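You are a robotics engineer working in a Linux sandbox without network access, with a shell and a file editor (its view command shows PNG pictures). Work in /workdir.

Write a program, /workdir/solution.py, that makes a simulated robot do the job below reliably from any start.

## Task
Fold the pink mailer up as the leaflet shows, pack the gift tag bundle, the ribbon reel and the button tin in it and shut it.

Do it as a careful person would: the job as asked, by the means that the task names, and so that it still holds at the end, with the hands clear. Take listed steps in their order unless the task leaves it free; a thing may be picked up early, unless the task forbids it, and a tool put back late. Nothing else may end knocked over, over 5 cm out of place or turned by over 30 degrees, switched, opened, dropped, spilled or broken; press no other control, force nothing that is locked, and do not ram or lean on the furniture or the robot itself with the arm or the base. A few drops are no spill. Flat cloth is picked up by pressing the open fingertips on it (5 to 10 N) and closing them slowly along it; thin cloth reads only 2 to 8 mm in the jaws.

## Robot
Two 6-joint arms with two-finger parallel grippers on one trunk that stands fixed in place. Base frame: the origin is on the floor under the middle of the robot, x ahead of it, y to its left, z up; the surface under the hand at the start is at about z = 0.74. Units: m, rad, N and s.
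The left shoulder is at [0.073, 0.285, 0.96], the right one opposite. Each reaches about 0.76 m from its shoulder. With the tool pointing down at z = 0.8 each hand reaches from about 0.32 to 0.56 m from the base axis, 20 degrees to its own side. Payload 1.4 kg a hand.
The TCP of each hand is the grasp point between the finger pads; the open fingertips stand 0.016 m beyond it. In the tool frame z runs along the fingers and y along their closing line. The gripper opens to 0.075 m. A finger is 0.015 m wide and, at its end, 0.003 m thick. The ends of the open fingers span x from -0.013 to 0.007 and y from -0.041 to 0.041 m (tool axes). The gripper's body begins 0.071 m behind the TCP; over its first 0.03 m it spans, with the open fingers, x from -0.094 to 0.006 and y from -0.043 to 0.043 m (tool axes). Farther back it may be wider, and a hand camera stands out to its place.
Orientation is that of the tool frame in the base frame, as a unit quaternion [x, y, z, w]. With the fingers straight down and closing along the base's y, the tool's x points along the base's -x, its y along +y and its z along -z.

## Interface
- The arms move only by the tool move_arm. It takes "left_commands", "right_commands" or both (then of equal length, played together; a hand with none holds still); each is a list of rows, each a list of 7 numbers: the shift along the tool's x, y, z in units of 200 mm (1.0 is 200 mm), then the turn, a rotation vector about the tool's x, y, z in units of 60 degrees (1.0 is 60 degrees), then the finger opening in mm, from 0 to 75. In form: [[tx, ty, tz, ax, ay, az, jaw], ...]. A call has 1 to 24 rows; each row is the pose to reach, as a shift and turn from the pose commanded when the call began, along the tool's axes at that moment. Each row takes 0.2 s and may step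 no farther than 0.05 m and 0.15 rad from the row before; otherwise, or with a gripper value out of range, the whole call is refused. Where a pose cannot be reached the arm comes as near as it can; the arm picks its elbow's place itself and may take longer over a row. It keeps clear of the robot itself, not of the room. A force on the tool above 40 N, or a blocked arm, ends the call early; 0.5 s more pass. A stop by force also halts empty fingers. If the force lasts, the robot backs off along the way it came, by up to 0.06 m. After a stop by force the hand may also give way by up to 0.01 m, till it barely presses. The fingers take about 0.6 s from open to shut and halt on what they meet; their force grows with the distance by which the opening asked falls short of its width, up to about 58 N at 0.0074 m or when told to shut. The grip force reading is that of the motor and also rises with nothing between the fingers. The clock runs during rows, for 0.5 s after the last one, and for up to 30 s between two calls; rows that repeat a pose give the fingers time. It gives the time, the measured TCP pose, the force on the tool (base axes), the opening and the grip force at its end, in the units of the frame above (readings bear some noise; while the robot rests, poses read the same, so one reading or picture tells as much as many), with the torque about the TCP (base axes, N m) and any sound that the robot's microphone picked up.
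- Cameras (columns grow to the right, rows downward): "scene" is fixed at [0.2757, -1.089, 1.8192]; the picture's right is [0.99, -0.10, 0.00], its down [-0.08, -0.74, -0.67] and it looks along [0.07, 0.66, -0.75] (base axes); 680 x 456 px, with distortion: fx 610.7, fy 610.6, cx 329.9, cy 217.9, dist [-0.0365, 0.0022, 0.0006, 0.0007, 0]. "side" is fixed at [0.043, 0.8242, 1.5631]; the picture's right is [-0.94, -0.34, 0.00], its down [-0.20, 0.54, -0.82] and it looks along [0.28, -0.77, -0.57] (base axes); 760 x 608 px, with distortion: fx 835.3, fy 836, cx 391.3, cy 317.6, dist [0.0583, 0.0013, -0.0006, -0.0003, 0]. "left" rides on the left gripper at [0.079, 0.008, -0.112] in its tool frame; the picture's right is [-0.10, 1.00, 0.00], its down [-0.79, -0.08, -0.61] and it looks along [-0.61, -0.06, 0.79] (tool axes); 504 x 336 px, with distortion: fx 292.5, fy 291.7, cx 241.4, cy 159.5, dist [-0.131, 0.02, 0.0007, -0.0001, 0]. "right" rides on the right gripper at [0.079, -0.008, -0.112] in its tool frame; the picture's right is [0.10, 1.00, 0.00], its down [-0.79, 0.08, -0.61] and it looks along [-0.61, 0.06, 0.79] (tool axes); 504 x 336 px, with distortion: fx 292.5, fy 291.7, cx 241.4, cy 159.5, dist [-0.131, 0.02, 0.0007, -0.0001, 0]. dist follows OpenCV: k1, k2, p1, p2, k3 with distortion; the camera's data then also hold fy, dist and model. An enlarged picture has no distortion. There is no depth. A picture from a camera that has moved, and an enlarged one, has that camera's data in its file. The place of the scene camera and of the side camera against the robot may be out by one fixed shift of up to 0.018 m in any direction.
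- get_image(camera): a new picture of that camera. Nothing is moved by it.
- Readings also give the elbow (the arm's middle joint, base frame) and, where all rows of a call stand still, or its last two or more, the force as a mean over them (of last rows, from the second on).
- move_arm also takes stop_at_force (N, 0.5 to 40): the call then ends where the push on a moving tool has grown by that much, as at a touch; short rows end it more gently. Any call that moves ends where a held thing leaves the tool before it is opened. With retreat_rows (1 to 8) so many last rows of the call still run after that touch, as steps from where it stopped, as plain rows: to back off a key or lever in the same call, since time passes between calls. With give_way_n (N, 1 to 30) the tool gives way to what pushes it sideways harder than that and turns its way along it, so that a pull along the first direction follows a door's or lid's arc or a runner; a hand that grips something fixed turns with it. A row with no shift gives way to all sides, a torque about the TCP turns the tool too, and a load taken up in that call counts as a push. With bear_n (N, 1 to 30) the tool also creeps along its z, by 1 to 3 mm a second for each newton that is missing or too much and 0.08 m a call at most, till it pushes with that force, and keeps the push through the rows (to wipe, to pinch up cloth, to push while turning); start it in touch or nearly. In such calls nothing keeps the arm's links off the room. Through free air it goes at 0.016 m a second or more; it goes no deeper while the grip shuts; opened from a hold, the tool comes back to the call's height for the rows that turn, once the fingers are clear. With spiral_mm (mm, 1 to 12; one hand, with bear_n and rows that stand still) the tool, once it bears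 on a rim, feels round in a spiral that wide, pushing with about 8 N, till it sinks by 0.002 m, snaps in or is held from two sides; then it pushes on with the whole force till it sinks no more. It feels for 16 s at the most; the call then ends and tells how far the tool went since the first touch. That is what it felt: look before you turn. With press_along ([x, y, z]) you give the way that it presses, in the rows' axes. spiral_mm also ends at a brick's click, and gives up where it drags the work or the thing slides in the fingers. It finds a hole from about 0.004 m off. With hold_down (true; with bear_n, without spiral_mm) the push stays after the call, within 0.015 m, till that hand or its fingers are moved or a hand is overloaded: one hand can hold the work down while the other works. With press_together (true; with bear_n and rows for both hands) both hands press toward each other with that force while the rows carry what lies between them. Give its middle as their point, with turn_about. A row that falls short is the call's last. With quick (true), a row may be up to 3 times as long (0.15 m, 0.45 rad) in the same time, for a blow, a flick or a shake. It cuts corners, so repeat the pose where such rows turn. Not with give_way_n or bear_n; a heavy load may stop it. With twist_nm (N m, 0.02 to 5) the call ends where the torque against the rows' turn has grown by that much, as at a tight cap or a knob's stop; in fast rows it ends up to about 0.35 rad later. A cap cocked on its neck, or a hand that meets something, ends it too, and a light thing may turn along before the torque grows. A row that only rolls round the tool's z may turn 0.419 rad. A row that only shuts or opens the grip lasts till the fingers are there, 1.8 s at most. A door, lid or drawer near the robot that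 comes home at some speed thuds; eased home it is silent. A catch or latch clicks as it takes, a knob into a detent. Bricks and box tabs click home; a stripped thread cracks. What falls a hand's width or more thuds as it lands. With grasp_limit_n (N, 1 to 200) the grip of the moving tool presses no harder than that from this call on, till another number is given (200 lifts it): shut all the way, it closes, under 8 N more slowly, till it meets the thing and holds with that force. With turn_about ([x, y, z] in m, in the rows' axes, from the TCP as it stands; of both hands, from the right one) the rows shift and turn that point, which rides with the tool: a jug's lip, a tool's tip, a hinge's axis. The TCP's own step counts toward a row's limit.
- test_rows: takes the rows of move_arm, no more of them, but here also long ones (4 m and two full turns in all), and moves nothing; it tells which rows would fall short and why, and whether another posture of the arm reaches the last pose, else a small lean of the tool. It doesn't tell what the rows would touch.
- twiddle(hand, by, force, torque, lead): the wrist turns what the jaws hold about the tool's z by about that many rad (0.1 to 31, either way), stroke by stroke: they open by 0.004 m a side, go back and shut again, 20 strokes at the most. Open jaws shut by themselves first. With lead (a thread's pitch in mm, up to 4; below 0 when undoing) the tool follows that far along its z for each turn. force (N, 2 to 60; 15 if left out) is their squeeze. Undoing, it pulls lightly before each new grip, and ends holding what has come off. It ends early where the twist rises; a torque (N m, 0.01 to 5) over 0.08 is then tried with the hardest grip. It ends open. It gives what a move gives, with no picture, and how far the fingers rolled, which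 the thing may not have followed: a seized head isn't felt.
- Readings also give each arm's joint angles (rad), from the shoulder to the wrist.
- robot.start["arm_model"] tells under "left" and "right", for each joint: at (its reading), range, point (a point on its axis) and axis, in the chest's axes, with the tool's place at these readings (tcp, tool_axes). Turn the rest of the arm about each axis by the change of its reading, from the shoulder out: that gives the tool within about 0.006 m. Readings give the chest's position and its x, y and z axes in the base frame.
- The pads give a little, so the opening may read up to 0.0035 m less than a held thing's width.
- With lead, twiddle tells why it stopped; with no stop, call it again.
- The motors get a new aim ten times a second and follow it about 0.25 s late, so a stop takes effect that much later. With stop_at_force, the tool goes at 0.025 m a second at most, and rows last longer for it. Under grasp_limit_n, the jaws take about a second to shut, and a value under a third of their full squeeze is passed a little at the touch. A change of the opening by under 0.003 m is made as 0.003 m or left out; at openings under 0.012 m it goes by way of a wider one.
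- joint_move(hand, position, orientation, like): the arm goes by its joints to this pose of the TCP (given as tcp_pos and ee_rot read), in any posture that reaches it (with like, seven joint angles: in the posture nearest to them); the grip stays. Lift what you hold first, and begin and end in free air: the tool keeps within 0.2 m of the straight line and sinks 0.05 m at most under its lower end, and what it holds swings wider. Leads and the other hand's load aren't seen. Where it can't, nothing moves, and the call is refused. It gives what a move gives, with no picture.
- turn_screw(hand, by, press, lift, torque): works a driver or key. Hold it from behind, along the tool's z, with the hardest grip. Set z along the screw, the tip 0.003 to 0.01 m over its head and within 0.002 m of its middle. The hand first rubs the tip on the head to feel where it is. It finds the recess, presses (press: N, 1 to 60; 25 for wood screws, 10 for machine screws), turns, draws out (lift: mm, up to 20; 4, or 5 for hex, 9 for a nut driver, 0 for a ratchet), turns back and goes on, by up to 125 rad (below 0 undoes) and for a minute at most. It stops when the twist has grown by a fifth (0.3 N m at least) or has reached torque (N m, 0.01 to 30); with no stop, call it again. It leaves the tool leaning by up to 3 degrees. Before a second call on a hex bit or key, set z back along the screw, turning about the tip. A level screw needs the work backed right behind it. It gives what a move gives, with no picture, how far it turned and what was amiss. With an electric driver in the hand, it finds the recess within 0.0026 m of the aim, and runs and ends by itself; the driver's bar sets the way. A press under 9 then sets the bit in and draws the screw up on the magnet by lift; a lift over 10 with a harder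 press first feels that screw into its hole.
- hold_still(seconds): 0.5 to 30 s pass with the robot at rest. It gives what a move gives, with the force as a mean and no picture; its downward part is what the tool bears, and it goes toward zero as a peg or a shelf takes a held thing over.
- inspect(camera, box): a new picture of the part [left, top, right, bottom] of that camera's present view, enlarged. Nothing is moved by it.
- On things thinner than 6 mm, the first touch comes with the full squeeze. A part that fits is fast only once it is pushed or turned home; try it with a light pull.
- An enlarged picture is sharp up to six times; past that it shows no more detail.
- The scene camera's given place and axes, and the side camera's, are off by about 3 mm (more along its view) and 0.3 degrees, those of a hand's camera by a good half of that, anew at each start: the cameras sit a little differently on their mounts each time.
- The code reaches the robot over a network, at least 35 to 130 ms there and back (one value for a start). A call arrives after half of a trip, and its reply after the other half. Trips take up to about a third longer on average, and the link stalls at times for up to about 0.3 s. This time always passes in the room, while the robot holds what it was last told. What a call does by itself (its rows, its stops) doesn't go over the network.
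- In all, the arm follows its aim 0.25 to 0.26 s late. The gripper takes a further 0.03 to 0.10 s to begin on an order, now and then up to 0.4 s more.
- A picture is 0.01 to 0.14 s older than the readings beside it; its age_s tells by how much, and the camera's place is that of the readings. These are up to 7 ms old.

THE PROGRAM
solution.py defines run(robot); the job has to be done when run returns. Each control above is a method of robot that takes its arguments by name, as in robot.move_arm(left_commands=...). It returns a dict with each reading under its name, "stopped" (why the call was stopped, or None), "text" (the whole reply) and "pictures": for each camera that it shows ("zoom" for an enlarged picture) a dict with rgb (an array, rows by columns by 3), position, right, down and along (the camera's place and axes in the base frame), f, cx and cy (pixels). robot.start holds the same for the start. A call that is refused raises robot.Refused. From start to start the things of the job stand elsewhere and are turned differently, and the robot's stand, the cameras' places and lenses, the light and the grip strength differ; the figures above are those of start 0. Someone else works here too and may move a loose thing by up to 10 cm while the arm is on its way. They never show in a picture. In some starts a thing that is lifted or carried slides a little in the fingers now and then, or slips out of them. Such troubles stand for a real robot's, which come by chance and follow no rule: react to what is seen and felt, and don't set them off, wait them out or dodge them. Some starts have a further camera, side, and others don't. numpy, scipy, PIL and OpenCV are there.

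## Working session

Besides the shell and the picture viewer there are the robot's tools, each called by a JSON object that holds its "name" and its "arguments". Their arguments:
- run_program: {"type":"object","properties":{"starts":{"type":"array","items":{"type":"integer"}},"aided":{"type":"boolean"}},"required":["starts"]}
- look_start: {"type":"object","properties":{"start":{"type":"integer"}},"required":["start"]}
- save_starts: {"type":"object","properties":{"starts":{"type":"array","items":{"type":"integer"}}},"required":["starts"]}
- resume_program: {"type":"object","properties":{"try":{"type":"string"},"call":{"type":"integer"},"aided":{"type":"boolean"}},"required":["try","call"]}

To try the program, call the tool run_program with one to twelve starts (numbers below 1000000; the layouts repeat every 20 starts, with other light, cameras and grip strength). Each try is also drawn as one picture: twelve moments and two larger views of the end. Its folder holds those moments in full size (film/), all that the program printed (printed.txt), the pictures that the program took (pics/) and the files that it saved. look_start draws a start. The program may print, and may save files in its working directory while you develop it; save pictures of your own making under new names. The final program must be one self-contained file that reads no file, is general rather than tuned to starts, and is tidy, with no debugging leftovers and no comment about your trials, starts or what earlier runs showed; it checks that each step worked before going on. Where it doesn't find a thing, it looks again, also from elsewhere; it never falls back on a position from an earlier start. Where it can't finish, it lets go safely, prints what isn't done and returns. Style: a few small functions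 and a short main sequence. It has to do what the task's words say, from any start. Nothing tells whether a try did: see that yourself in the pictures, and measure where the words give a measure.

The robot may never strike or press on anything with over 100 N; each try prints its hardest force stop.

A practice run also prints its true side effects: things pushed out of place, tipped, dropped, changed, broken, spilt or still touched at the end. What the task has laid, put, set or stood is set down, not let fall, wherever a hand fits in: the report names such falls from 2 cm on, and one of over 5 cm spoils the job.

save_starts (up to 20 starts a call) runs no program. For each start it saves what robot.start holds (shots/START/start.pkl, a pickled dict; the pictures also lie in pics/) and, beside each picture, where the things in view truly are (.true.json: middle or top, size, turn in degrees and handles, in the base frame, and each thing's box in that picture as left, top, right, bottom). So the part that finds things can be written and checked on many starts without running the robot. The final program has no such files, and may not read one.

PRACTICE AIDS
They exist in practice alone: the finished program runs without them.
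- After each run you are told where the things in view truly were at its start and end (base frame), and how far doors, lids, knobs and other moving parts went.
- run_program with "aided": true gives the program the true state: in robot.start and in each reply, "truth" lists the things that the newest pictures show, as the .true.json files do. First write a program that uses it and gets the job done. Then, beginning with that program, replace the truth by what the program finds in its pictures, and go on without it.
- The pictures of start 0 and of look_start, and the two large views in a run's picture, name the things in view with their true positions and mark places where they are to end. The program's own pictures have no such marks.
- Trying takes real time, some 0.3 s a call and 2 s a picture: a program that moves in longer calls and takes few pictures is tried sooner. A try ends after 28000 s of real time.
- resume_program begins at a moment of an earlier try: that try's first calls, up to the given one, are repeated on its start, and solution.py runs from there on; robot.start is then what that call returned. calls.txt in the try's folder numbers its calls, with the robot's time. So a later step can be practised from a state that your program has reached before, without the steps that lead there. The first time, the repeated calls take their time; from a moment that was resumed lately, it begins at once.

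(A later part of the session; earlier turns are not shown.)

```bash
cd /workdir; ls -la . dev; cat dev/mk.sh; wc -l dev/*.py; cat dev/core.py
```

```text
.:
total 104
drwxr-xr-x  9 agent agent  4096 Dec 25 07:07 .
drwxr-xr-x 22 root  root   4096 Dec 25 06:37 ..
drwxr-xr-x  2 agent agent  4096 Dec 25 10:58 ck
drwxr-xr-x  3 agent agent  4096 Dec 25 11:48 dev
drwxr-xr-x  2 agent agent  4096 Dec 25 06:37 pics
drwxr-xr-x 66 agent agent  4096 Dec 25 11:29 runs
drwxr-xr-x 42 agent agent  4096 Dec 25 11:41 shots
-rw-r--r--  1 agent agent 56175 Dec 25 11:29 solution.py
drwxr-xr-x  3 agent agent  4096 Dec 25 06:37 start0
drwxr-xr-x  2 agent agent  4096 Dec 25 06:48 v

dev:
total 148
drwxr-xr-x 3 agent agent  4096 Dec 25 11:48 .
drwxr-xr-x 9 agent agent  4096 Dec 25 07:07 ..
-rw-r--r-- 1 agent agent  1747 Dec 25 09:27 box.py
-rw-r--r-- 1 agent agent  5640 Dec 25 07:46 cal.py
-rw-r--r-- 1 agent agent 12569 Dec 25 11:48 core.py
-rw-r--r-- 1 agent agent  6056 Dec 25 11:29 dbg.py
-rw-r--r-- 1 agent agent  4673 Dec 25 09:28 geo.py
-rw-r--r-- 1 agent agent  3419 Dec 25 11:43 items.py
-rw-r--r-- 1 agent agent 23395 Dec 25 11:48 job.py
-rw-r--r-- 1 agent agent   604 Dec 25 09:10 last.py
-rw-r--r-- 1 agent agent   857 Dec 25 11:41 lay.py
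-rw-r--r-- 1 agent agent  4393 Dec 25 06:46 lib0.py
-rw-r--r-- 1 agent agent  8910 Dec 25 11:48 main.py
-rwxr-xr-x 1 agent agent   104 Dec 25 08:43 mk.sh
-rw-r--r-- 1 agent agent   720 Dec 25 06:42 mont.py
-rw-r--r-- 1 agent agent   221 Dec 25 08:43 off.py
drwxr-xr-x 2 agent agent  4096 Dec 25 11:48 old
-rw-r--r-- 1 agent agent   964 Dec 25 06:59 plot.py
-rwxr-xr-x 1 agent agent   219 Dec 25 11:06 pr.sh
-rw-r--r-- 1 agent agent  9303 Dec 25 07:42 vis.py
-rw-r--r-- 1 agent agent  2939 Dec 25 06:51 vis0.py
#!/bin/bash
cd /workdir/dev; cat core.py box.py vis.py cal.py job.py dbg.py "$@" > /workdir/solution.py
   29 dev/box.py
  111 dev/cal.py
  304 dev/core.py
  105 dev/dbg.py
   85 dev/geo.py
   68 dev/items.py
  447 dev/job.py
    8 dev/last.py
   13 dev/lay.py
   79 dev/lib0.py
  151 dev/main.py
   14 dev/mont.py
    4 dev/off.py
   14 dev/plot.py
  194 dev/vis.py
   48 dev/vis0.py
 1674 total
import re
import numpy as np
import cv2
import pickle, time
from scipy.optimize import least_squares

np.set_printoptions(suppress=True, linewidth=170, precision=2)
X, Y, Z = np.eye(3)
SIDES = ('left', 'right')


def unit(v):
    v = np.asarray(v, float)
    return v / np.linalg.norm(v)


def expm(v):
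    return cv2.Rodrigues(np.asarray(v, float))[0]


def logm(R):
    return cv2.Rodrigues(np.ascontiguousarray(R[:3, :3]))[0].ravel()


def rot(axis, deg):
    return expm(unit(axis) * np.radians(deg))


def pose(p=(0, 0, 0), R=np.eye(3)):
    T = np.eye(4)
    T[:3, :3], T[:3, 3] = R, p
    return T


def inv(T):
    return pose(-T[:3, :3].T @ T[:3, 3], T[:3, :3].T)


def app(T, p):
    return np.asarray(p, float) @ T[:3, :3].T + T[:3, 3]


def about(point, R):
    return pose(point - R @ point, R)


def nudge(x, centre=np.zeros(3)):
    return pose(x[:3]) @ about(centre, expm(x[3:6]))


def blend(A, B, s):
    return pose(A[:3, 3] + s * (B[:3, 3] - A[:3, 3]), A[:3, :3] @ expm(s * logm(inv(A) @ B)))


def gap(A, B):
    return np.linalg.norm(B[:3, 3] - A[:3, 3]), np.linalg.norm(logm(inv(A) @ B))


def spread(poses, step, turn):
    """Places along a list of poses, counted in poses, that lie at most a step and a turn apart."""
    counts = [max(1, int(np.ceil(max(np.divide(gap(A, B), (step, turn))) - 1e-6))) for A, B in zip(poses, poses[1:])]
    return np.concatenate([i + np.arange(1, n + 1) / n for i, n in enumerate(counts)])


def between(poses, s):
    i = min(int(s), len(poses) - 2)
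    return blend(poses[i], poses[i + 1], s - i)


def divide(A, targets, step, turn):
    return [between([A] + targets, s) for s in spread([A] + targets, step, turn)]


def quat_matrix(q):
    q = unit(q)
    return expm(unit(q[:3]) * 2 * np.arccos(np.clip(q[3], -1, 1)))


class Failed(Exception):
    pass


JOINTS = [0, 1, 3, 4, 5, 6]
STIFF = np.array([80., 80, 80, 10, 10, 10])
FLEX = np.array([0, 0.04, 0.06, 0.12, 0.12, 0])
BORNE = np.triu(np.ones((4, 4)))[[0, 0, 1, 2, 3, 3]] * [14.4, 9.6, 4.6, 9.3]
TIP = pose([0, 0, 0.016])
MARGIN = np.array([0.08, 0.08, 0.08, 0.15, 0.1, 0.1])


class Arm:
    load = np.zeros(6)

    def __init__(self, start, side):
        m = start['arm_model'][side]
        chest = np.array(start['chest position'])
        self.side, self.tag, self.sign = side, side[0].upper(), 1 if side == 'left' else -1
        self.rest = np.radians([-10 * self.sign, 50, 90, 40, 90, 0])
        self.zero = np.array(m['at'])[JOINTS]
        self.range = np.array(m['range'])[JOINTS]
        self.points = np.array(m['point'])[JOINTS] + chest
        self.axes = np.array([unit(m['axis'][j]) for j in JOINTS])
        self.home = pose(np.array(m['tcp']) + chest, expm(logm(np.array(m['tool_axes']).T)))
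        self.offset, self.seat = np.zeros(6), np.zeros(3)
        self.mount = np.eye(4)
        self.trim = np.zeros((2, 6))
        self.jaw = 1000 * start[side + '_finger_gap']
        self.update(start)
        self.cmd, self.qc = self.read.copy(), self.q.copy()
        self.goal = self.tip()

    def update(self, reply):
        s = self.side
        self.read = pose(reply[s + '_tcp_pos'], quat_matrix(reply[s + '_ee_rot']))
        self.q = np.array(reply[s + '_joint angles'])[JOINTS]
        self.q = (self.q + self.ik(self.read, self.q, limits=False)[0]) / 2
        self.force = np.array(reply[s + '_contact_force'])
        self.width = 1000 * reply[s + '_finger_gap']

    def row(self, T, jaw):
        D = inv(self.cmd) @ T
        return [float(x) for x in (*D[:3, 3] / 0.2, *logm(D) / np.radians(60), np.clip(jaw, 0, 75))]

    def chain(self, q):
        T, P, A = np.eye(4), [], []
        for p, a, d in zip(self.points, self.axes, q - self.zero):
            P.append(app(T, p))
            A.append(T[:3, :3] @ a)
            T = T @ about(p, expm(a * d))
        return T @ self.home, np.array(P), np.array(A)

    def fk(self, q):
        return self.chain(q)[0]

    def ik(self, T, q, limits=True, tool=np.eye(4), offset=0):
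        """Joint angles for a pose; at a joint's end the place is kept and the turn gives."""
        w = np.array([1, 1, 1, .03, .03, .03])
        lo, hi = self.range[:, 0] + MARGIN, self.range[:, 1] - MARGIN
        for _ in range(50):
            C, P, A = self.chain(q + offset)
            C = C @ tool
            e = np.r_[T[:3, 3] - C[:3, 3], logm(T[:3, :3] @ C[:3, :3].T)] * w
            J = np.vstack([np.cross(A, C[:3, 3] - P).T, A.T]) * w[:, None]
            d = np.linalg.solve(J.T @ J + 5e-6 * np.eye(6), J.T @ e)
            if limits:
                J[:, ((q <= lo) & (d < 0)) | ((q >= hi) & (d > 0))] = 0
                d = np.linalg.solve(J.T @ J + 5e-6 * np.eye(6), J.T @ e)
            if np.abs(d).max() < 2e-4:
                break
            q = q + d * min(1, 0.3 / np.abs(d).max())
            if limits:
                q = np.clip(q, lo, hi)
        return q, (np.linalg.norm(e[:3]), np.linalg.norm(e[3:]) / w[3])

    def weight(self, q):
        """The moment of the arm's own weight on each joint."""
        T, P, A = self.chain(q)
        places = np.array([(P[1] + P[2]) / 2, (P[2] + P[3]) / 2, (P[3] + P[4]) / 2, app(T, [-.044, 0, -.11])])
        d = places - P[:, None]
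        return ((A[:, 1:2] * d[..., 0] - A[:, :1] * d[..., 1]) * BORNE).sum(1)

    def bend(self, q):
        return self.offset + FLEX * self.weight(q) / STIFF

    def true(self, q):
        return pose(self.seat) @ self.fk(q + self.bend(q))

    def tip(self, q=None):
        return self.true(self.q if q is None else q) @ TIP

    def solve(self, T, q=None):
        q = self.q if q is None else q
        for _ in range(2):
            q, error = self.ik(pose(-self.seat) @ T, q, tool=TIP, offset=self.bend(q))
        return q, error

    def lag(self, q):
        """How far each joint trails its command, going down and going up; friction grows with the weight borne."""
        width = np.array([0.38, 0.43, 0.4, 1.45, 1.2, 1.05]) + 0.125 * np.abs(self.weight(q)) * [0, 1, 1, 0, 0, 0]
        return np.radians(np.array([-width, width]) + [0, -0.12, -0.14, 0, 0, 0]) + self.trim

    def plan(self, path, push):
        """Joint commands that carry the fingertip along path despite the joints' friction."""
        out, q, at = [], self.q, self.q.copy()
        for T, F in zip(path, push):
            q, e = self.solve(T, q)
            if e[0] > 0.004 or e[1] > 0.6:
                raise Failed('%s hand cannot reach %s' % (self.side, T[:3, 3]) + ' %s %s' % (np.degrees(q), e))
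            s = np.clip((q - at) / np.radians(0.35), -1, 1)
            _, P, A = self.chain(q)
            load = (np.cross(A, T[:3, 3] - self.seat - P) @ F[:3] + A @ F[3:]) / STIFF * 1.12
            lag = self.lag(q)
            at = np.where(np.abs(s) == 1, q, at)
            out.append(q + lag.mean(0) + s * (lag[1] - lag[0]) / 2 + load)
        self.want, self.way, self.load = q, s, F
        return out


class Rig:
    def __init__(self, robot):
        self.robot = robot
        self.arms = [Arm(robot.start, s) for s in SIDES]
        self.reply = robot.start

    def play(self, commands, jaws={}, carry=False, **options):
        """Sends joint commands {arm: [q, ...]} of equal length as rows. False: a touch or a slip ended it early."""
        arms = list(commands)
        todo = [{a: (a.fk(q[i]), jaws[a][i] if a in jaws else a.jaw) for a, q in commands.items()} for i in range(len(commands[arms[0]]))]
        while todo:
            rows, last = [], {a: a.cmd for a in arms}
            for i, aim in enumerate(todo):
                k = max(int(max(np.divide(gap(last[a], aim[a][0]), (0.049, 0.147)))) + 1 for a in arms)
                if len(rows) + k > 24:
                    break
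                rows += [(i, {a: (blend(last[a], aim[a][0], (j + 1) / k), aim[a][1]) for a in arms}) for j in range(k)]
                last = {a: aim[a][0] for a in arms}
            self.reply = self.robot.move_arm(**{a.side + '_commands': [a.row(*r[a]) for _, r in rows] for a in arms}, **options)
            for k, v in self.reply.items():
                if not re.match('left_|right_|clock|chest|text|truth|stopped|pictures|(left|right) joints', k): print('   HEARD', k, v)
            for a in self.arms:
                a.update(self.reply)
            stop = self.reply['stopped'] or next((k for k in self.reply if 'out of reach' in k), None)
            done = min(int(re.search(r'row (\d+)', stop + ' row 99')[1]), len(rows)) if stop else len(rows)
            for a in arms:
                a.cmd, a.jaw = rows[done - 1][1][a]
                a.qc = commands[a][-1]
            todo = todo[rows[done - 1][0] + 1:]
            if stop:
                print('STOP', stop)
                for a in arms:
                    a.cmd, a.qc = a.read.copy(), a.q.copy()
                if carry or 'left the tool' not in stop:
                    for a in arms:
                        a.goal, a.load = a.tip(), np.zeros(6)
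                    if 'stop_at_force' in options or 'left the tool' in stop:
                        return False
                    raise Failed('a move was cut short')
                if not todo:
                    return self.play({a: q[-1:] for a, q in commands.items()}, **options)
        for a in arms:
            a.qc = commands[a][-1]
        return True

    def move(self, paths, step=0.035, turn=0.12, jaw={}, push={}, free=False, wait=0, **options):
        """Carries each arm's fingertip through its poses; jaw is an opening or one per pose, push a force on the work."""
        paths = {a: [a.goal] + (p if isinstance(p, list) else [p]) for a, p in paths.items()}
        places = {a: spread(p, step, turn) for a, p in paths.items()}
        n = max(map(len, places.values()))
        before, commands, jaws = {a: a.q for a in paths}, {}, {}
        for a, p in paths.items():
            s = np.interp(np.linspace(0, 1, n + 1)[1:], np.linspace(0, 1, len(places[a]) + 1), np.r_[0, places[a]])
            dense = [between(p, x) for x in s]
            loads = [a.load] + (push[a] if isinstance(push.get(a), list) else [push.get(a, np.zeros(6))] * (len(p) - 1))
            loads = np.array([np.r_[F, np.zeros(6 - len(F))] for F in loads])
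            commands[a] = a.plan(dense, np.array([np.interp(s, range(len(p)), F) for F in loads.T]).T)
            j = jaw.get(a, a.jaw)
            jaws[a] = list(np.interp(s, range(len(p)), [a.jaw, *j])) if np.ndim(j) else [j] * n
            commands[a] += commands[a][-1:] * wait
            jaws[a] += jaws[a][-1:] * wait
        for a, p in paths.items():
            a.goal = p[-1]
        dense = paths
        ok = self.play(commands, jaws, **options)
        if ok and free:
            for a in dense:
                for j in np.flatnonzero((np.abs(a.way) == 1) & ((a.q - before[a]) * a.way > np.radians(0.3))):
                    k = int(a.way[j] > 0)
                    a.trim[k, j] += 0.15 * np.clip(a.qc[j] - a.q[j] - a.lag(a.q)[k, j], -0.01, 0.01)
        return ok

    def settle(self, arms, tol=0.0015, tries=3):
        for _ in range(tries):
            off = [a for a in arms if gap(a.tip(), a.goal)[0] > tol]
            if not off:
                return
            commands = {}
            for a in off:
                T, P, A = a.chain(a.q + a.offset)
                p = a.tip()[:3, 3]
                J = np.cross(A, p - a.seat - P).T
                held, lag = a.qc - a.q, a.lag(a.q)
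                e = a.solve(a.goal)[0] - a.q
                w = np.where(np.abs(e) > np.radians(0.2), 1, 0.05) * np.array([1, .6, .6, 1.5, 2, 0])
                e = w * np.linalg.solve(J @ (J * w).T + 1e-5 * np.eye(3), a.goal[:3, 3] - p).dot(J)
                s = np.sign(e) * (np.abs(e) > np.radians(0.08))
                lead = np.where(s > 0, np.maximum(lag[1], held), np.minimum(lag[0], held))
                aim = np.where(s != 0, a.q + 0.75 * e + lead, a.q + 0.7 * held)
                commands[a] = [aim - 0.25 * s * np.abs(lead - held), aim]
            self.play(commands)


def project(cam, P):
    V = (np.asarray(P, float) - cam['position']) @ np.array([cam['right'], cam['down'], cam['along']]).T
    x, y = V[..., 0] / V[..., 2], V[..., 1] / V[..., 2]
    if 'dist' in cam:
        k1, k2, p1, p2, k3 = cam['dist']
        r = x * x + y * y
        g = 1 + k1 * r + k2 * r * r + k3 * r ** 3
        x, y = x * g + 2 * p1 * x * y + p2 * (r + 2 * x * x), y * g + p1 * (r + 2 * y * y) + 2 * p2 * x * y
    return np.stack([cam['f'] * x + cam['cx'], cam.get('fy', cam['f']) * y + cam['cy']], -1)


DOWN = np.diag([-1., 1, -1])
small = nudge
```

```bash
cd /workdir; cat dev/box.py dev/vis.py dev/items.py
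```

```text
def mirrored(half):
    return half + [(u, -v) for u, v in half[::-1]]


CARD = 0.003
PANELS = {
    'base': (None, (51.3, 0), (-1, 0), mirrored([(-51.3, 93.2), (51.3, 93.2)])),
    'front': ('base', (-51.3, 0), (-1, 0), mirrored([(-94.2, 0), (-95.6, 5.3), (-99.4, 9.1), (-104.7, 10.5), (-104.7, 91), (-51.3, 91)])[:-1]),
    'back': ('base', (51.3, 0), (1, 0), mirrored([(51.3, 91), (104.7, 91)])),
    'lid': ('back', (104.7, 0), (1, 0), mirrored([(104.7, 83), (205, 83)])),
    'flap': ('lid', (204, 0), (1, 0), mirrored([(204, 78), (230, 78), (241, 75), (249, 67), (252, 56)]))}
for tag, s in (('L', 1), ('R', -1)):
    ear = [(102.2, 90), (100.5, 112.7), (86, 138), (57.3, 138), (54.3, 134.3), (54.3, 90)]
    for name, parent, hinge, outline in (
            ('front ear', 'front', 90, [(-u, v) for u, v in ear]),
            ('back ear', 'back', 90, ear),
            ('outer', 'base', 93.2, [(-53.2, 93.2), (-53.2, 146.3), (53.2, 146.3), (53.2, 93.2)]),
            ('top', 'outer' + tag, 146.3, [(-49, 146.3), (-49, 153.3), (49, 153.3), (49, 146.3)]),
            ('inner', 'top' + tag, 153.3, [(-49, 153.3), (-46, 204.7), (46, 204.7), (49, 153.3)]),
            ('wing', 'lid', 82, [(108.7, 82), (111, 94.3), (119, 105), (133.8, 116.5), (150, 125.8), (183.5, 125.8), (198, 82)])):
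        PANELS[name + tag] = (parent, (0, s * hinge), (0, s), [(u, s * v) for u, v in outline])


def frames(angles):
    """Where each panel lies in the mailer's frame for these hinge angles (degrees); the base's own is its tilt off the table."""
    F = {}
    for name, (parent, hinge, out, _) in PANELS.items():
        F[name] = F.get(parent, np.eye(4)) @ about(np.r_[hinge, 1.5] / 1000, rot(np.cross([*out, 0], Z), angles.get(name, 0)))
    return F
def within(outline, p):
    """Which of the points p lie inside a polygon."""
    a = np.array(outline) / 1000
    b = np.roll(a, -1, 0)
    y = p[:, 1:2]
    x = a[:, 0] + (y - a[:, 1]) * (b[:, 0] - a[:, 0]) / (b[:, 1] - a[:, 1] + 1e-12)
    return (((a[:, 1] > y) != (b[:, 1] > y)) & (p[:, :1] < x)).sum(1) % 2 == 1


def rim(outline, step=0.004):
    """Points along a polygon and their outward normals."""
    corners = np.array(outline) / 1000
    P, N = [], []
    for a, b in zip(corners, np.roll(corners, -1, 0)):
        n = int(np.linalg.norm(b - a) / step)
        P += [a + (b - a) * (i + 0.5) / n for i in range(n)]
        N += [unit([(b - a)[1], (a - b)[0]])] * n if n else []
    P, N = np.array(P), np.array(N)
    N[within(outline, P + 1e-4 * N)] *= -1
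    return np.c_[P, 0 * P[:, 0]], np.c_[N, 0 * N[:, 0]]


def make_rims():
    """Per panel: rim points, their normals, and which of them lie on a crease."""
    rims = {}
    for name, panel in PANELS.items():
        P, N = rim(panel[3])
        crease = np.any([within(other[3], P + 0.0005 * N) for other in PANELS.values()], 0)
        rims[name] = P, N, crease
    return rims


RIMS = make_rims()


def hangs_on(name, hinge):
    return name is not None and (name == hinge or hangs_on(PANELS[name][0], hinge))


def first_hit(eye, P, F):
    """How far along the rays from eye to P (1 at P) the nearest panel lies."""
    best = np.full(len(P), np.inf)
    for name, T in F.items():
        e, p = app(inv(T), eye), app(inv(T), P)
        t = (e[2] - CARD / 2) / (e[2] - p[:, 2] + 1e-12)
        hit = (t > 0) & within(PANELS[name][3], e + t[:, None] * (p - e))
        best[hit] = np.minimum(best[hit], t[hit])
    return best


def edges_seen(eye, B, angles):
    """The card's edges that show from eye: panel, place, normal, and whether more card lies behind them."""
    F = {name: B @ T for name, T in frames(angles).items()}
    parts = []
    for name, T in F.items():
        P, N, crease = RIMS[name]
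        e = app(inv(T), eye)
        P = P + Z * CARD * (e[2] > 0)
        square = np.abs(e[2] - P[:, 2]) > 0.12 * np.linalg.norm(e - P, axis=1)
        parts.append((np.full(len(P), name, object), app(T, P), N @ T[:3, :3].T, np.cross(Z, N) @ T[:3, :3].T, crease, square))
    names, P, N, along, crease, square = (np.concatenate(x) for x in zip(*parts))
    far = np.linalg.norm(P - eye, axis=1)
    across = np.cross(along, P - eye)
    shown = (first_hit(eye, P - 0.002 * N, F) - 1) * far > -0.004
    N = across * (np.sign((across * N).sum(1)) / np.linalg.norm(across, axis=1))[:, None]
    beyond = first_hit(eye, P + 0.004 * N, F)
    backed = np.isfinite(beyond)
    keep = square & shown & ~(backed & (crease | ((beyond - 1) * far < 0.008)))
    return names[keep], P[keep], N[keep], backed[keep]


def redness(rgb):
    f = cv2.GaussianBlur(rgb.astype(np.float32), (0, 0), 0.7)
    return f[..., 0] - f[..., 1]


def pink(rgb):
    """Where a picture shows the mailer's colour."""
    r, g, b = np.moveaxis(cv2.GaussianBlur(rgb.astype(np.float32), (0, 0), 1.0), -1, 0)
    return (r - g > 0.12 * r + 4) & (r - g < 0.5 * r) & (b - g > -0.3 * (r - g)) & (b < r)


def carried(cam, T):
    """The camera after the rigid motion T."""
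    return {**cam, 'position': app(T, cam['position']), **{k: T[:3, :3] @ cam[k] for k in ('right', 'down', 'along')}}


def ahead(cam, P):
    V = P - cam['position']
    return V @ cam['along'] > 0.6 * np.linalg.norm(V, axis=-1)


def sample(image, u):
    u = u.astype(np.float32)
    return cv2.remap(image, u[..., 0], u[..., 1], cv2.INTER_LINEAR, borderValue=np.nan)


def match_edges(cam, B, angles, reach):
    """Looks across each expected edge for the real one. Per edge point: its panel, its place,
    the direction across it, the shift found (m), whether one was found, and the size of a pixel there."""
    names, P, N, backed = edges_seen(cam['position'], B, angles)
    H, W = cam['red'].shape
    keep = ahead(cam, P) & (np.abs(project(cam, P) - [W / 2, H / 2]) < [W / 2 - 3, H / 2 - 3]).all(1)
    if keep.sum() < 5:
        return None
    names, P, N, backed = names[keep], P[keep], N[keep], backed[keep]
    pixel = np.maximum((P - cam['position']) @ cam['along'] / cam['f'], 0.0004)
    s = np.arange(-reach - 0.004, reach + 0.004, 0.0003)
    profile = sample(cam['red'], project(cam, P[:, None] + N[:, None] * s[:, None]))
    k = int(np.clip(np.median(pixel) * 1.5 / 0.0003, 2, 8))
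    inner, outer, s = profile[:, :-2 * k], profile[:, 2 * k:], s[k:-k]
    step = np.nan_to_num(np.where(backed[:, None], np.abs(inner - outer), inner - outer) / (np.maximum(inner, outer).clip(0) + 12))
    best = np.argmax(step * (1 - 0.5 * (s / (reach + 0.001)) ** 2).clip(0) * (np.nan_to_num(inner) > 0.3 * cam['level']), 1)
    near = (np.abs(np.arange(len(s)) - best[:, None]) <= k) * np.nan_to_num(np.abs(inner - outer)) ** 3
    found = step[np.arange(len(P)), best] > np.where(backed, 0.12, 0.25)
    return names, P, N, near @ s / (near.sum(1) + 1e-9), found, pixel


def fit_mailer(cams, B, angles, loose, slack=(0.01, 0.1), reaches=(0.012, 0.008, 0.005, 0.003, 0.002)):
    """Fits the mailer's place and its loose hinges {name: doubt in degrees} to the pictures. Each camera may be off by
    its 'doubt'. Gives the place, the angles, the cameras' corrections and information, and the share of each panel's edge found."""
    hinges = list(loose)
    m = 3 + len(hinges)
    sigma = np.r_[slack[0], slack[0], slack[1], np.radians([loose[h] for h in hinges]),
                  np.concatenate([np.repeat(c['doubt'], 3) for c in cams])]
    x = np.zeros(len(sigma))

    def state():
        return (nudge(np.r_[x[:2], 0, 0, 0, x[2]], B[:3, 3]) @ B,
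                {**angles, **{h: angles.get(h, 0) + np.degrees(d) for h, d in zip(hinges, x[3:])}},
                [nudge(x[m + 6 * i:m + 6 * i + 6], c['pivot']) for i, c in enumerate(cams)])
    for reach in reaches:
        place, now, shifts = state()
        F, rows = frames(now), []
        for i, (cam, shift) in enumerate(zip(cams, shifts)):
            seen = match_edges(carried(cam, shift), place, now, reach)
            if seen is None:
                continue
            names, P, N, d, found, pixel = seen
            J = np.zeros((len(P), len(x)))
            J[:, :2], J[:, 2] = N[:, :2], np.cross(P - place[:3, 3], N)[:, 2]
            for j, h in enumerate(hinges):
                T, (_, at, out, _) = place @ F[h], PANELS[h]
                moved = np.isin(names, [n for n in PANELS if hangs_on(n, h)])
                J[:, 3 + j] = moved * (np.cross(P - app(T, np.r_[at, 1.5] / 1000), N) @ T[:3, :3] @ np.cross([*out, 0], Z))
            J[:, m + 6 * i:m + 6 * i + 6] = -np.c_[N, np.cross(P - app(shift, cam['pivot']), N)]
            rows.append((names, J, d + J @ x, found, pixel))
        if not rows:
            return B, angles, shifts, np.diag(sigma ** -2), {}
        names, J, d, found, pixel = (np.concatenate(r) for r in zip(*rows))
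        scale = np.maximum(reach / 4, 0.0003 + 0.5 * pixel)
        for _ in range(6):
            w = found / (1 + ((d - J @ x) / scale) ** 2) ** 2 / (2 * scale) ** 2
            info = J.T @ (J * w[:, None]) + np.diag(sigma ** -2)
            x = np.linalg.solve(info, J.T @ (w * d))
    good = found & (np.abs(d - J @ x) < 2 * scale)
    return (*state(), info, {n: (good[names == n].sum(), (names == n).sum()) for n in set(names)})


def table_map(cam, image, xs, ys, z):
    """The picture laid out on a level plane: rows run along x, columns along y; NaN where it isn't seen."""
    P = np.stack([*np.meshgrid(xs, ys, indexing='ij'), np.full((len(xs), len(ys)), z)], -1)
    return sample(image.astype(np.float32), np.where(ahead(cam, P)[..., None], project(cam, P), -9))


def find_blank(cams, near=None):
    """The flat blank's rough place, by its colour and outline."""
    cell, n = 0.004, 70
    centre, span, turns = ((0.42, 0, 0), (0.3, 0.4), np.arange(-180, 180, 4)) if near is None else (
        near[:3, 3], (0.13, 0.13), np.degrees(logm(near)[2]) + np.arange(-40, 41, 2))
    xs, ys = (c + np.arange(-s - n * cell, s + n * cell, cell) for c, s in zip(centre, span))
    score = 0
    for cam in cams:
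        mask = np.where(pink(cam['rgb']), 1, np.where(cam['rgb'].max(2) < 55, -0.15, -0.6))
        score = score + np.nan_to_num(table_map(cam, mask, xs, ys, TABLE + CARD))
    best = (-np.inf,)
    for turn in turns:
        shape = np.zeros((2 * n + 1, 2 * n + 1), np.float32)
        for panel in PANELS.values():
            p = np.array(panel[3]) / 1000 / cell @ rot(Z, turn)[:2, :2].T + n
            cv2.fillPoly(shape, [np.int32(p[:, ::-1] * 16)], 1, shift=4)
        shape = 1.6 * shape - 0.6 * cv2.dilate(shape, np.ones((9, 9)))
        _, value, _, (j, i) = cv2.minMaxLoc(cv2.matchTemplate(score.astype(np.float32), shape, cv2.TM_CCORR))
        best = max(best, (value / shape.clip(0).sum(), xs[i + n], ys[j + n], turn))
    return pose([best[1], best[2], TABLE], rot(Z, best[3])), best[0]


def prepared(cam, doubt, pivot):
    cam = {**cam, **{k: np.array(cam[k], float) for k in ('position', 'right', 'down', 'along')}}
    red, mask = redness(cam['rgb']), pink(cam['rgb'])
    return {**cam, 'red': red, 'level': np.median(red[mask]) if mask.any() else 40, 'doubt': doubt, 'pivot': pivot}


TABLE = 0.74


def disc(r):
    return [r * np.array([np.cos(a), np.sin(a)]) for a in np.arange(32) * np.pi / 16]


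# Per thing: its width in the jaws, the colour of its sides, and the shapes (mm) and colours on its top.
TALL = 0.016
GREY, PINK = (140, 142, 145), (200, 140, 152)
THINGS = {
    'gift tag bundle': (37, (60, 75, 55), [(mirrored([(-33, 11), (-24, 18.5), (33, 18.5)]), (135, 172, 135)),
                                           (mirrored([(-8, 18.5), (21, 18.5)]), (205, 168, 115))]),
    'ribbon reel': (50, (85, 45, 50), [(disc(25), (228, 222, 210)), (disc(21), (228, 207, 207))]),
    'button tin': (48, (40, 70, 110), [(disc(24), (75, 118, 175)), (disc(17), (205, 200, 185))])}


def contrasts(rgb):
    r, g, b = np.moveaxis(np.log(rgb.astype(np.float32) + 25), -1, 0)
    return np.dstack([(r + g + b) / 3, 2 * (r - g), r + g - 2 * b])


def likeness(name, turn, slant, cell, ground):
    """How a thing looks, laid out on the plane of its top, from a camera that sees its foot shifted by slant."""
    _, side, shapes = THINGS[name]
    n = int(0.042 / cell)
    image = np.full((6 * n + 3, 6 * n + 3, 3), ground, np.uint8)
    for outline, colour, shift in [(shapes[0][0], side, s * slant) for s in np.linspace(0, 1, 6)] + [(*s, 0) for s in shapes]:
        p = (np.array(outline) / 1000 @ rot(Z, turn)[:2, :2].T + shift) * 3 / cell + 3 * n + 1
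        cv2.fillPoly(image, [np.int32(p[:, ::-1] * 16)], colour, shift=4)
    return contrasts(cv2.GaussianBlur(cv2.resize(image, None, fx=1 / 3, fy=1 / 3, interpolation=cv2.INTER_AREA), (0, 0), 0.6))


def match_thing(cam, name, centre, span, cell, turns, ground):
    xs, ys = (c + np.arange(-s - 0.042, s + 0.042, cell) for c, s in zip(centre, span))
    view = table_map(cam, cam['rgb'], xs, ys, centre[2] + TALL)
    view = contrasts(np.where(np.isnan(view), np.array(ground) * 0.7, view))
    ray = centre - cam['position']
    best = (-1,)
    for turn in turns if name == 'gift tag bundle' else [0]:
        look = likeness(name, turn, TALL * ray[:2] / ray[2], cell, ground)
        _, value, _, (j, i) = cv2.minMaxLoc(cv2.matchTemplate(view, look, cv2.TM_CCOEFF_NORMED))
        best = max(best, (value, xs[i + len(look) // 2], ys[j + len(look) // 2], turn))
    return best


def find_thing(cams, name, centre=(0.48, 0, TABLE), span=(0.3, 0.7), ground=GREY):
    """A thing's place as the best of the pictures shows it, or None."""
    found = []
    for cam in cams:
        _, x, y, turn = match_thing(cam, name, np.array(centre), span, 0.003, range(0, 360, 15), ground)
        found.append(match_thing(cam, name, np.array([x, y, centre[2]]), (0.008, 0.008), 0.001, range(turn - 12, turn + 13, 3), ground))
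    value, x, y, turn = max(found)
    print('   thing', name, np.round(found, 3).tolist())
    return pose([x, y, centre[2]], rot(Z, turn)) if value > 0.7 else None


def find_leaflet(cams):
    """The x of the leaflet's foot: the nearest long, straight rise from the table's grey to white."""
    xs, ys = np.arange(0.45, 0.95, 0.002), np.arange(-0.45, 0.35, 0.005)
    found = []
    for cam in cams:
        white = table_map(cam, cam['rgb'].min(2), xs, ys, TABLE)
        rise = white[8:] / (white[:-8] + 1)
        long = np.flatnonzero(((rise > 1.15) & (white[:-8] > 70)).mean(1) > 0.25)
        found += [xs[long[0] + 7]] if len(long) else []
    if not found:
        raise Failed('the leaflet is not in sight')
    return min(found)
```

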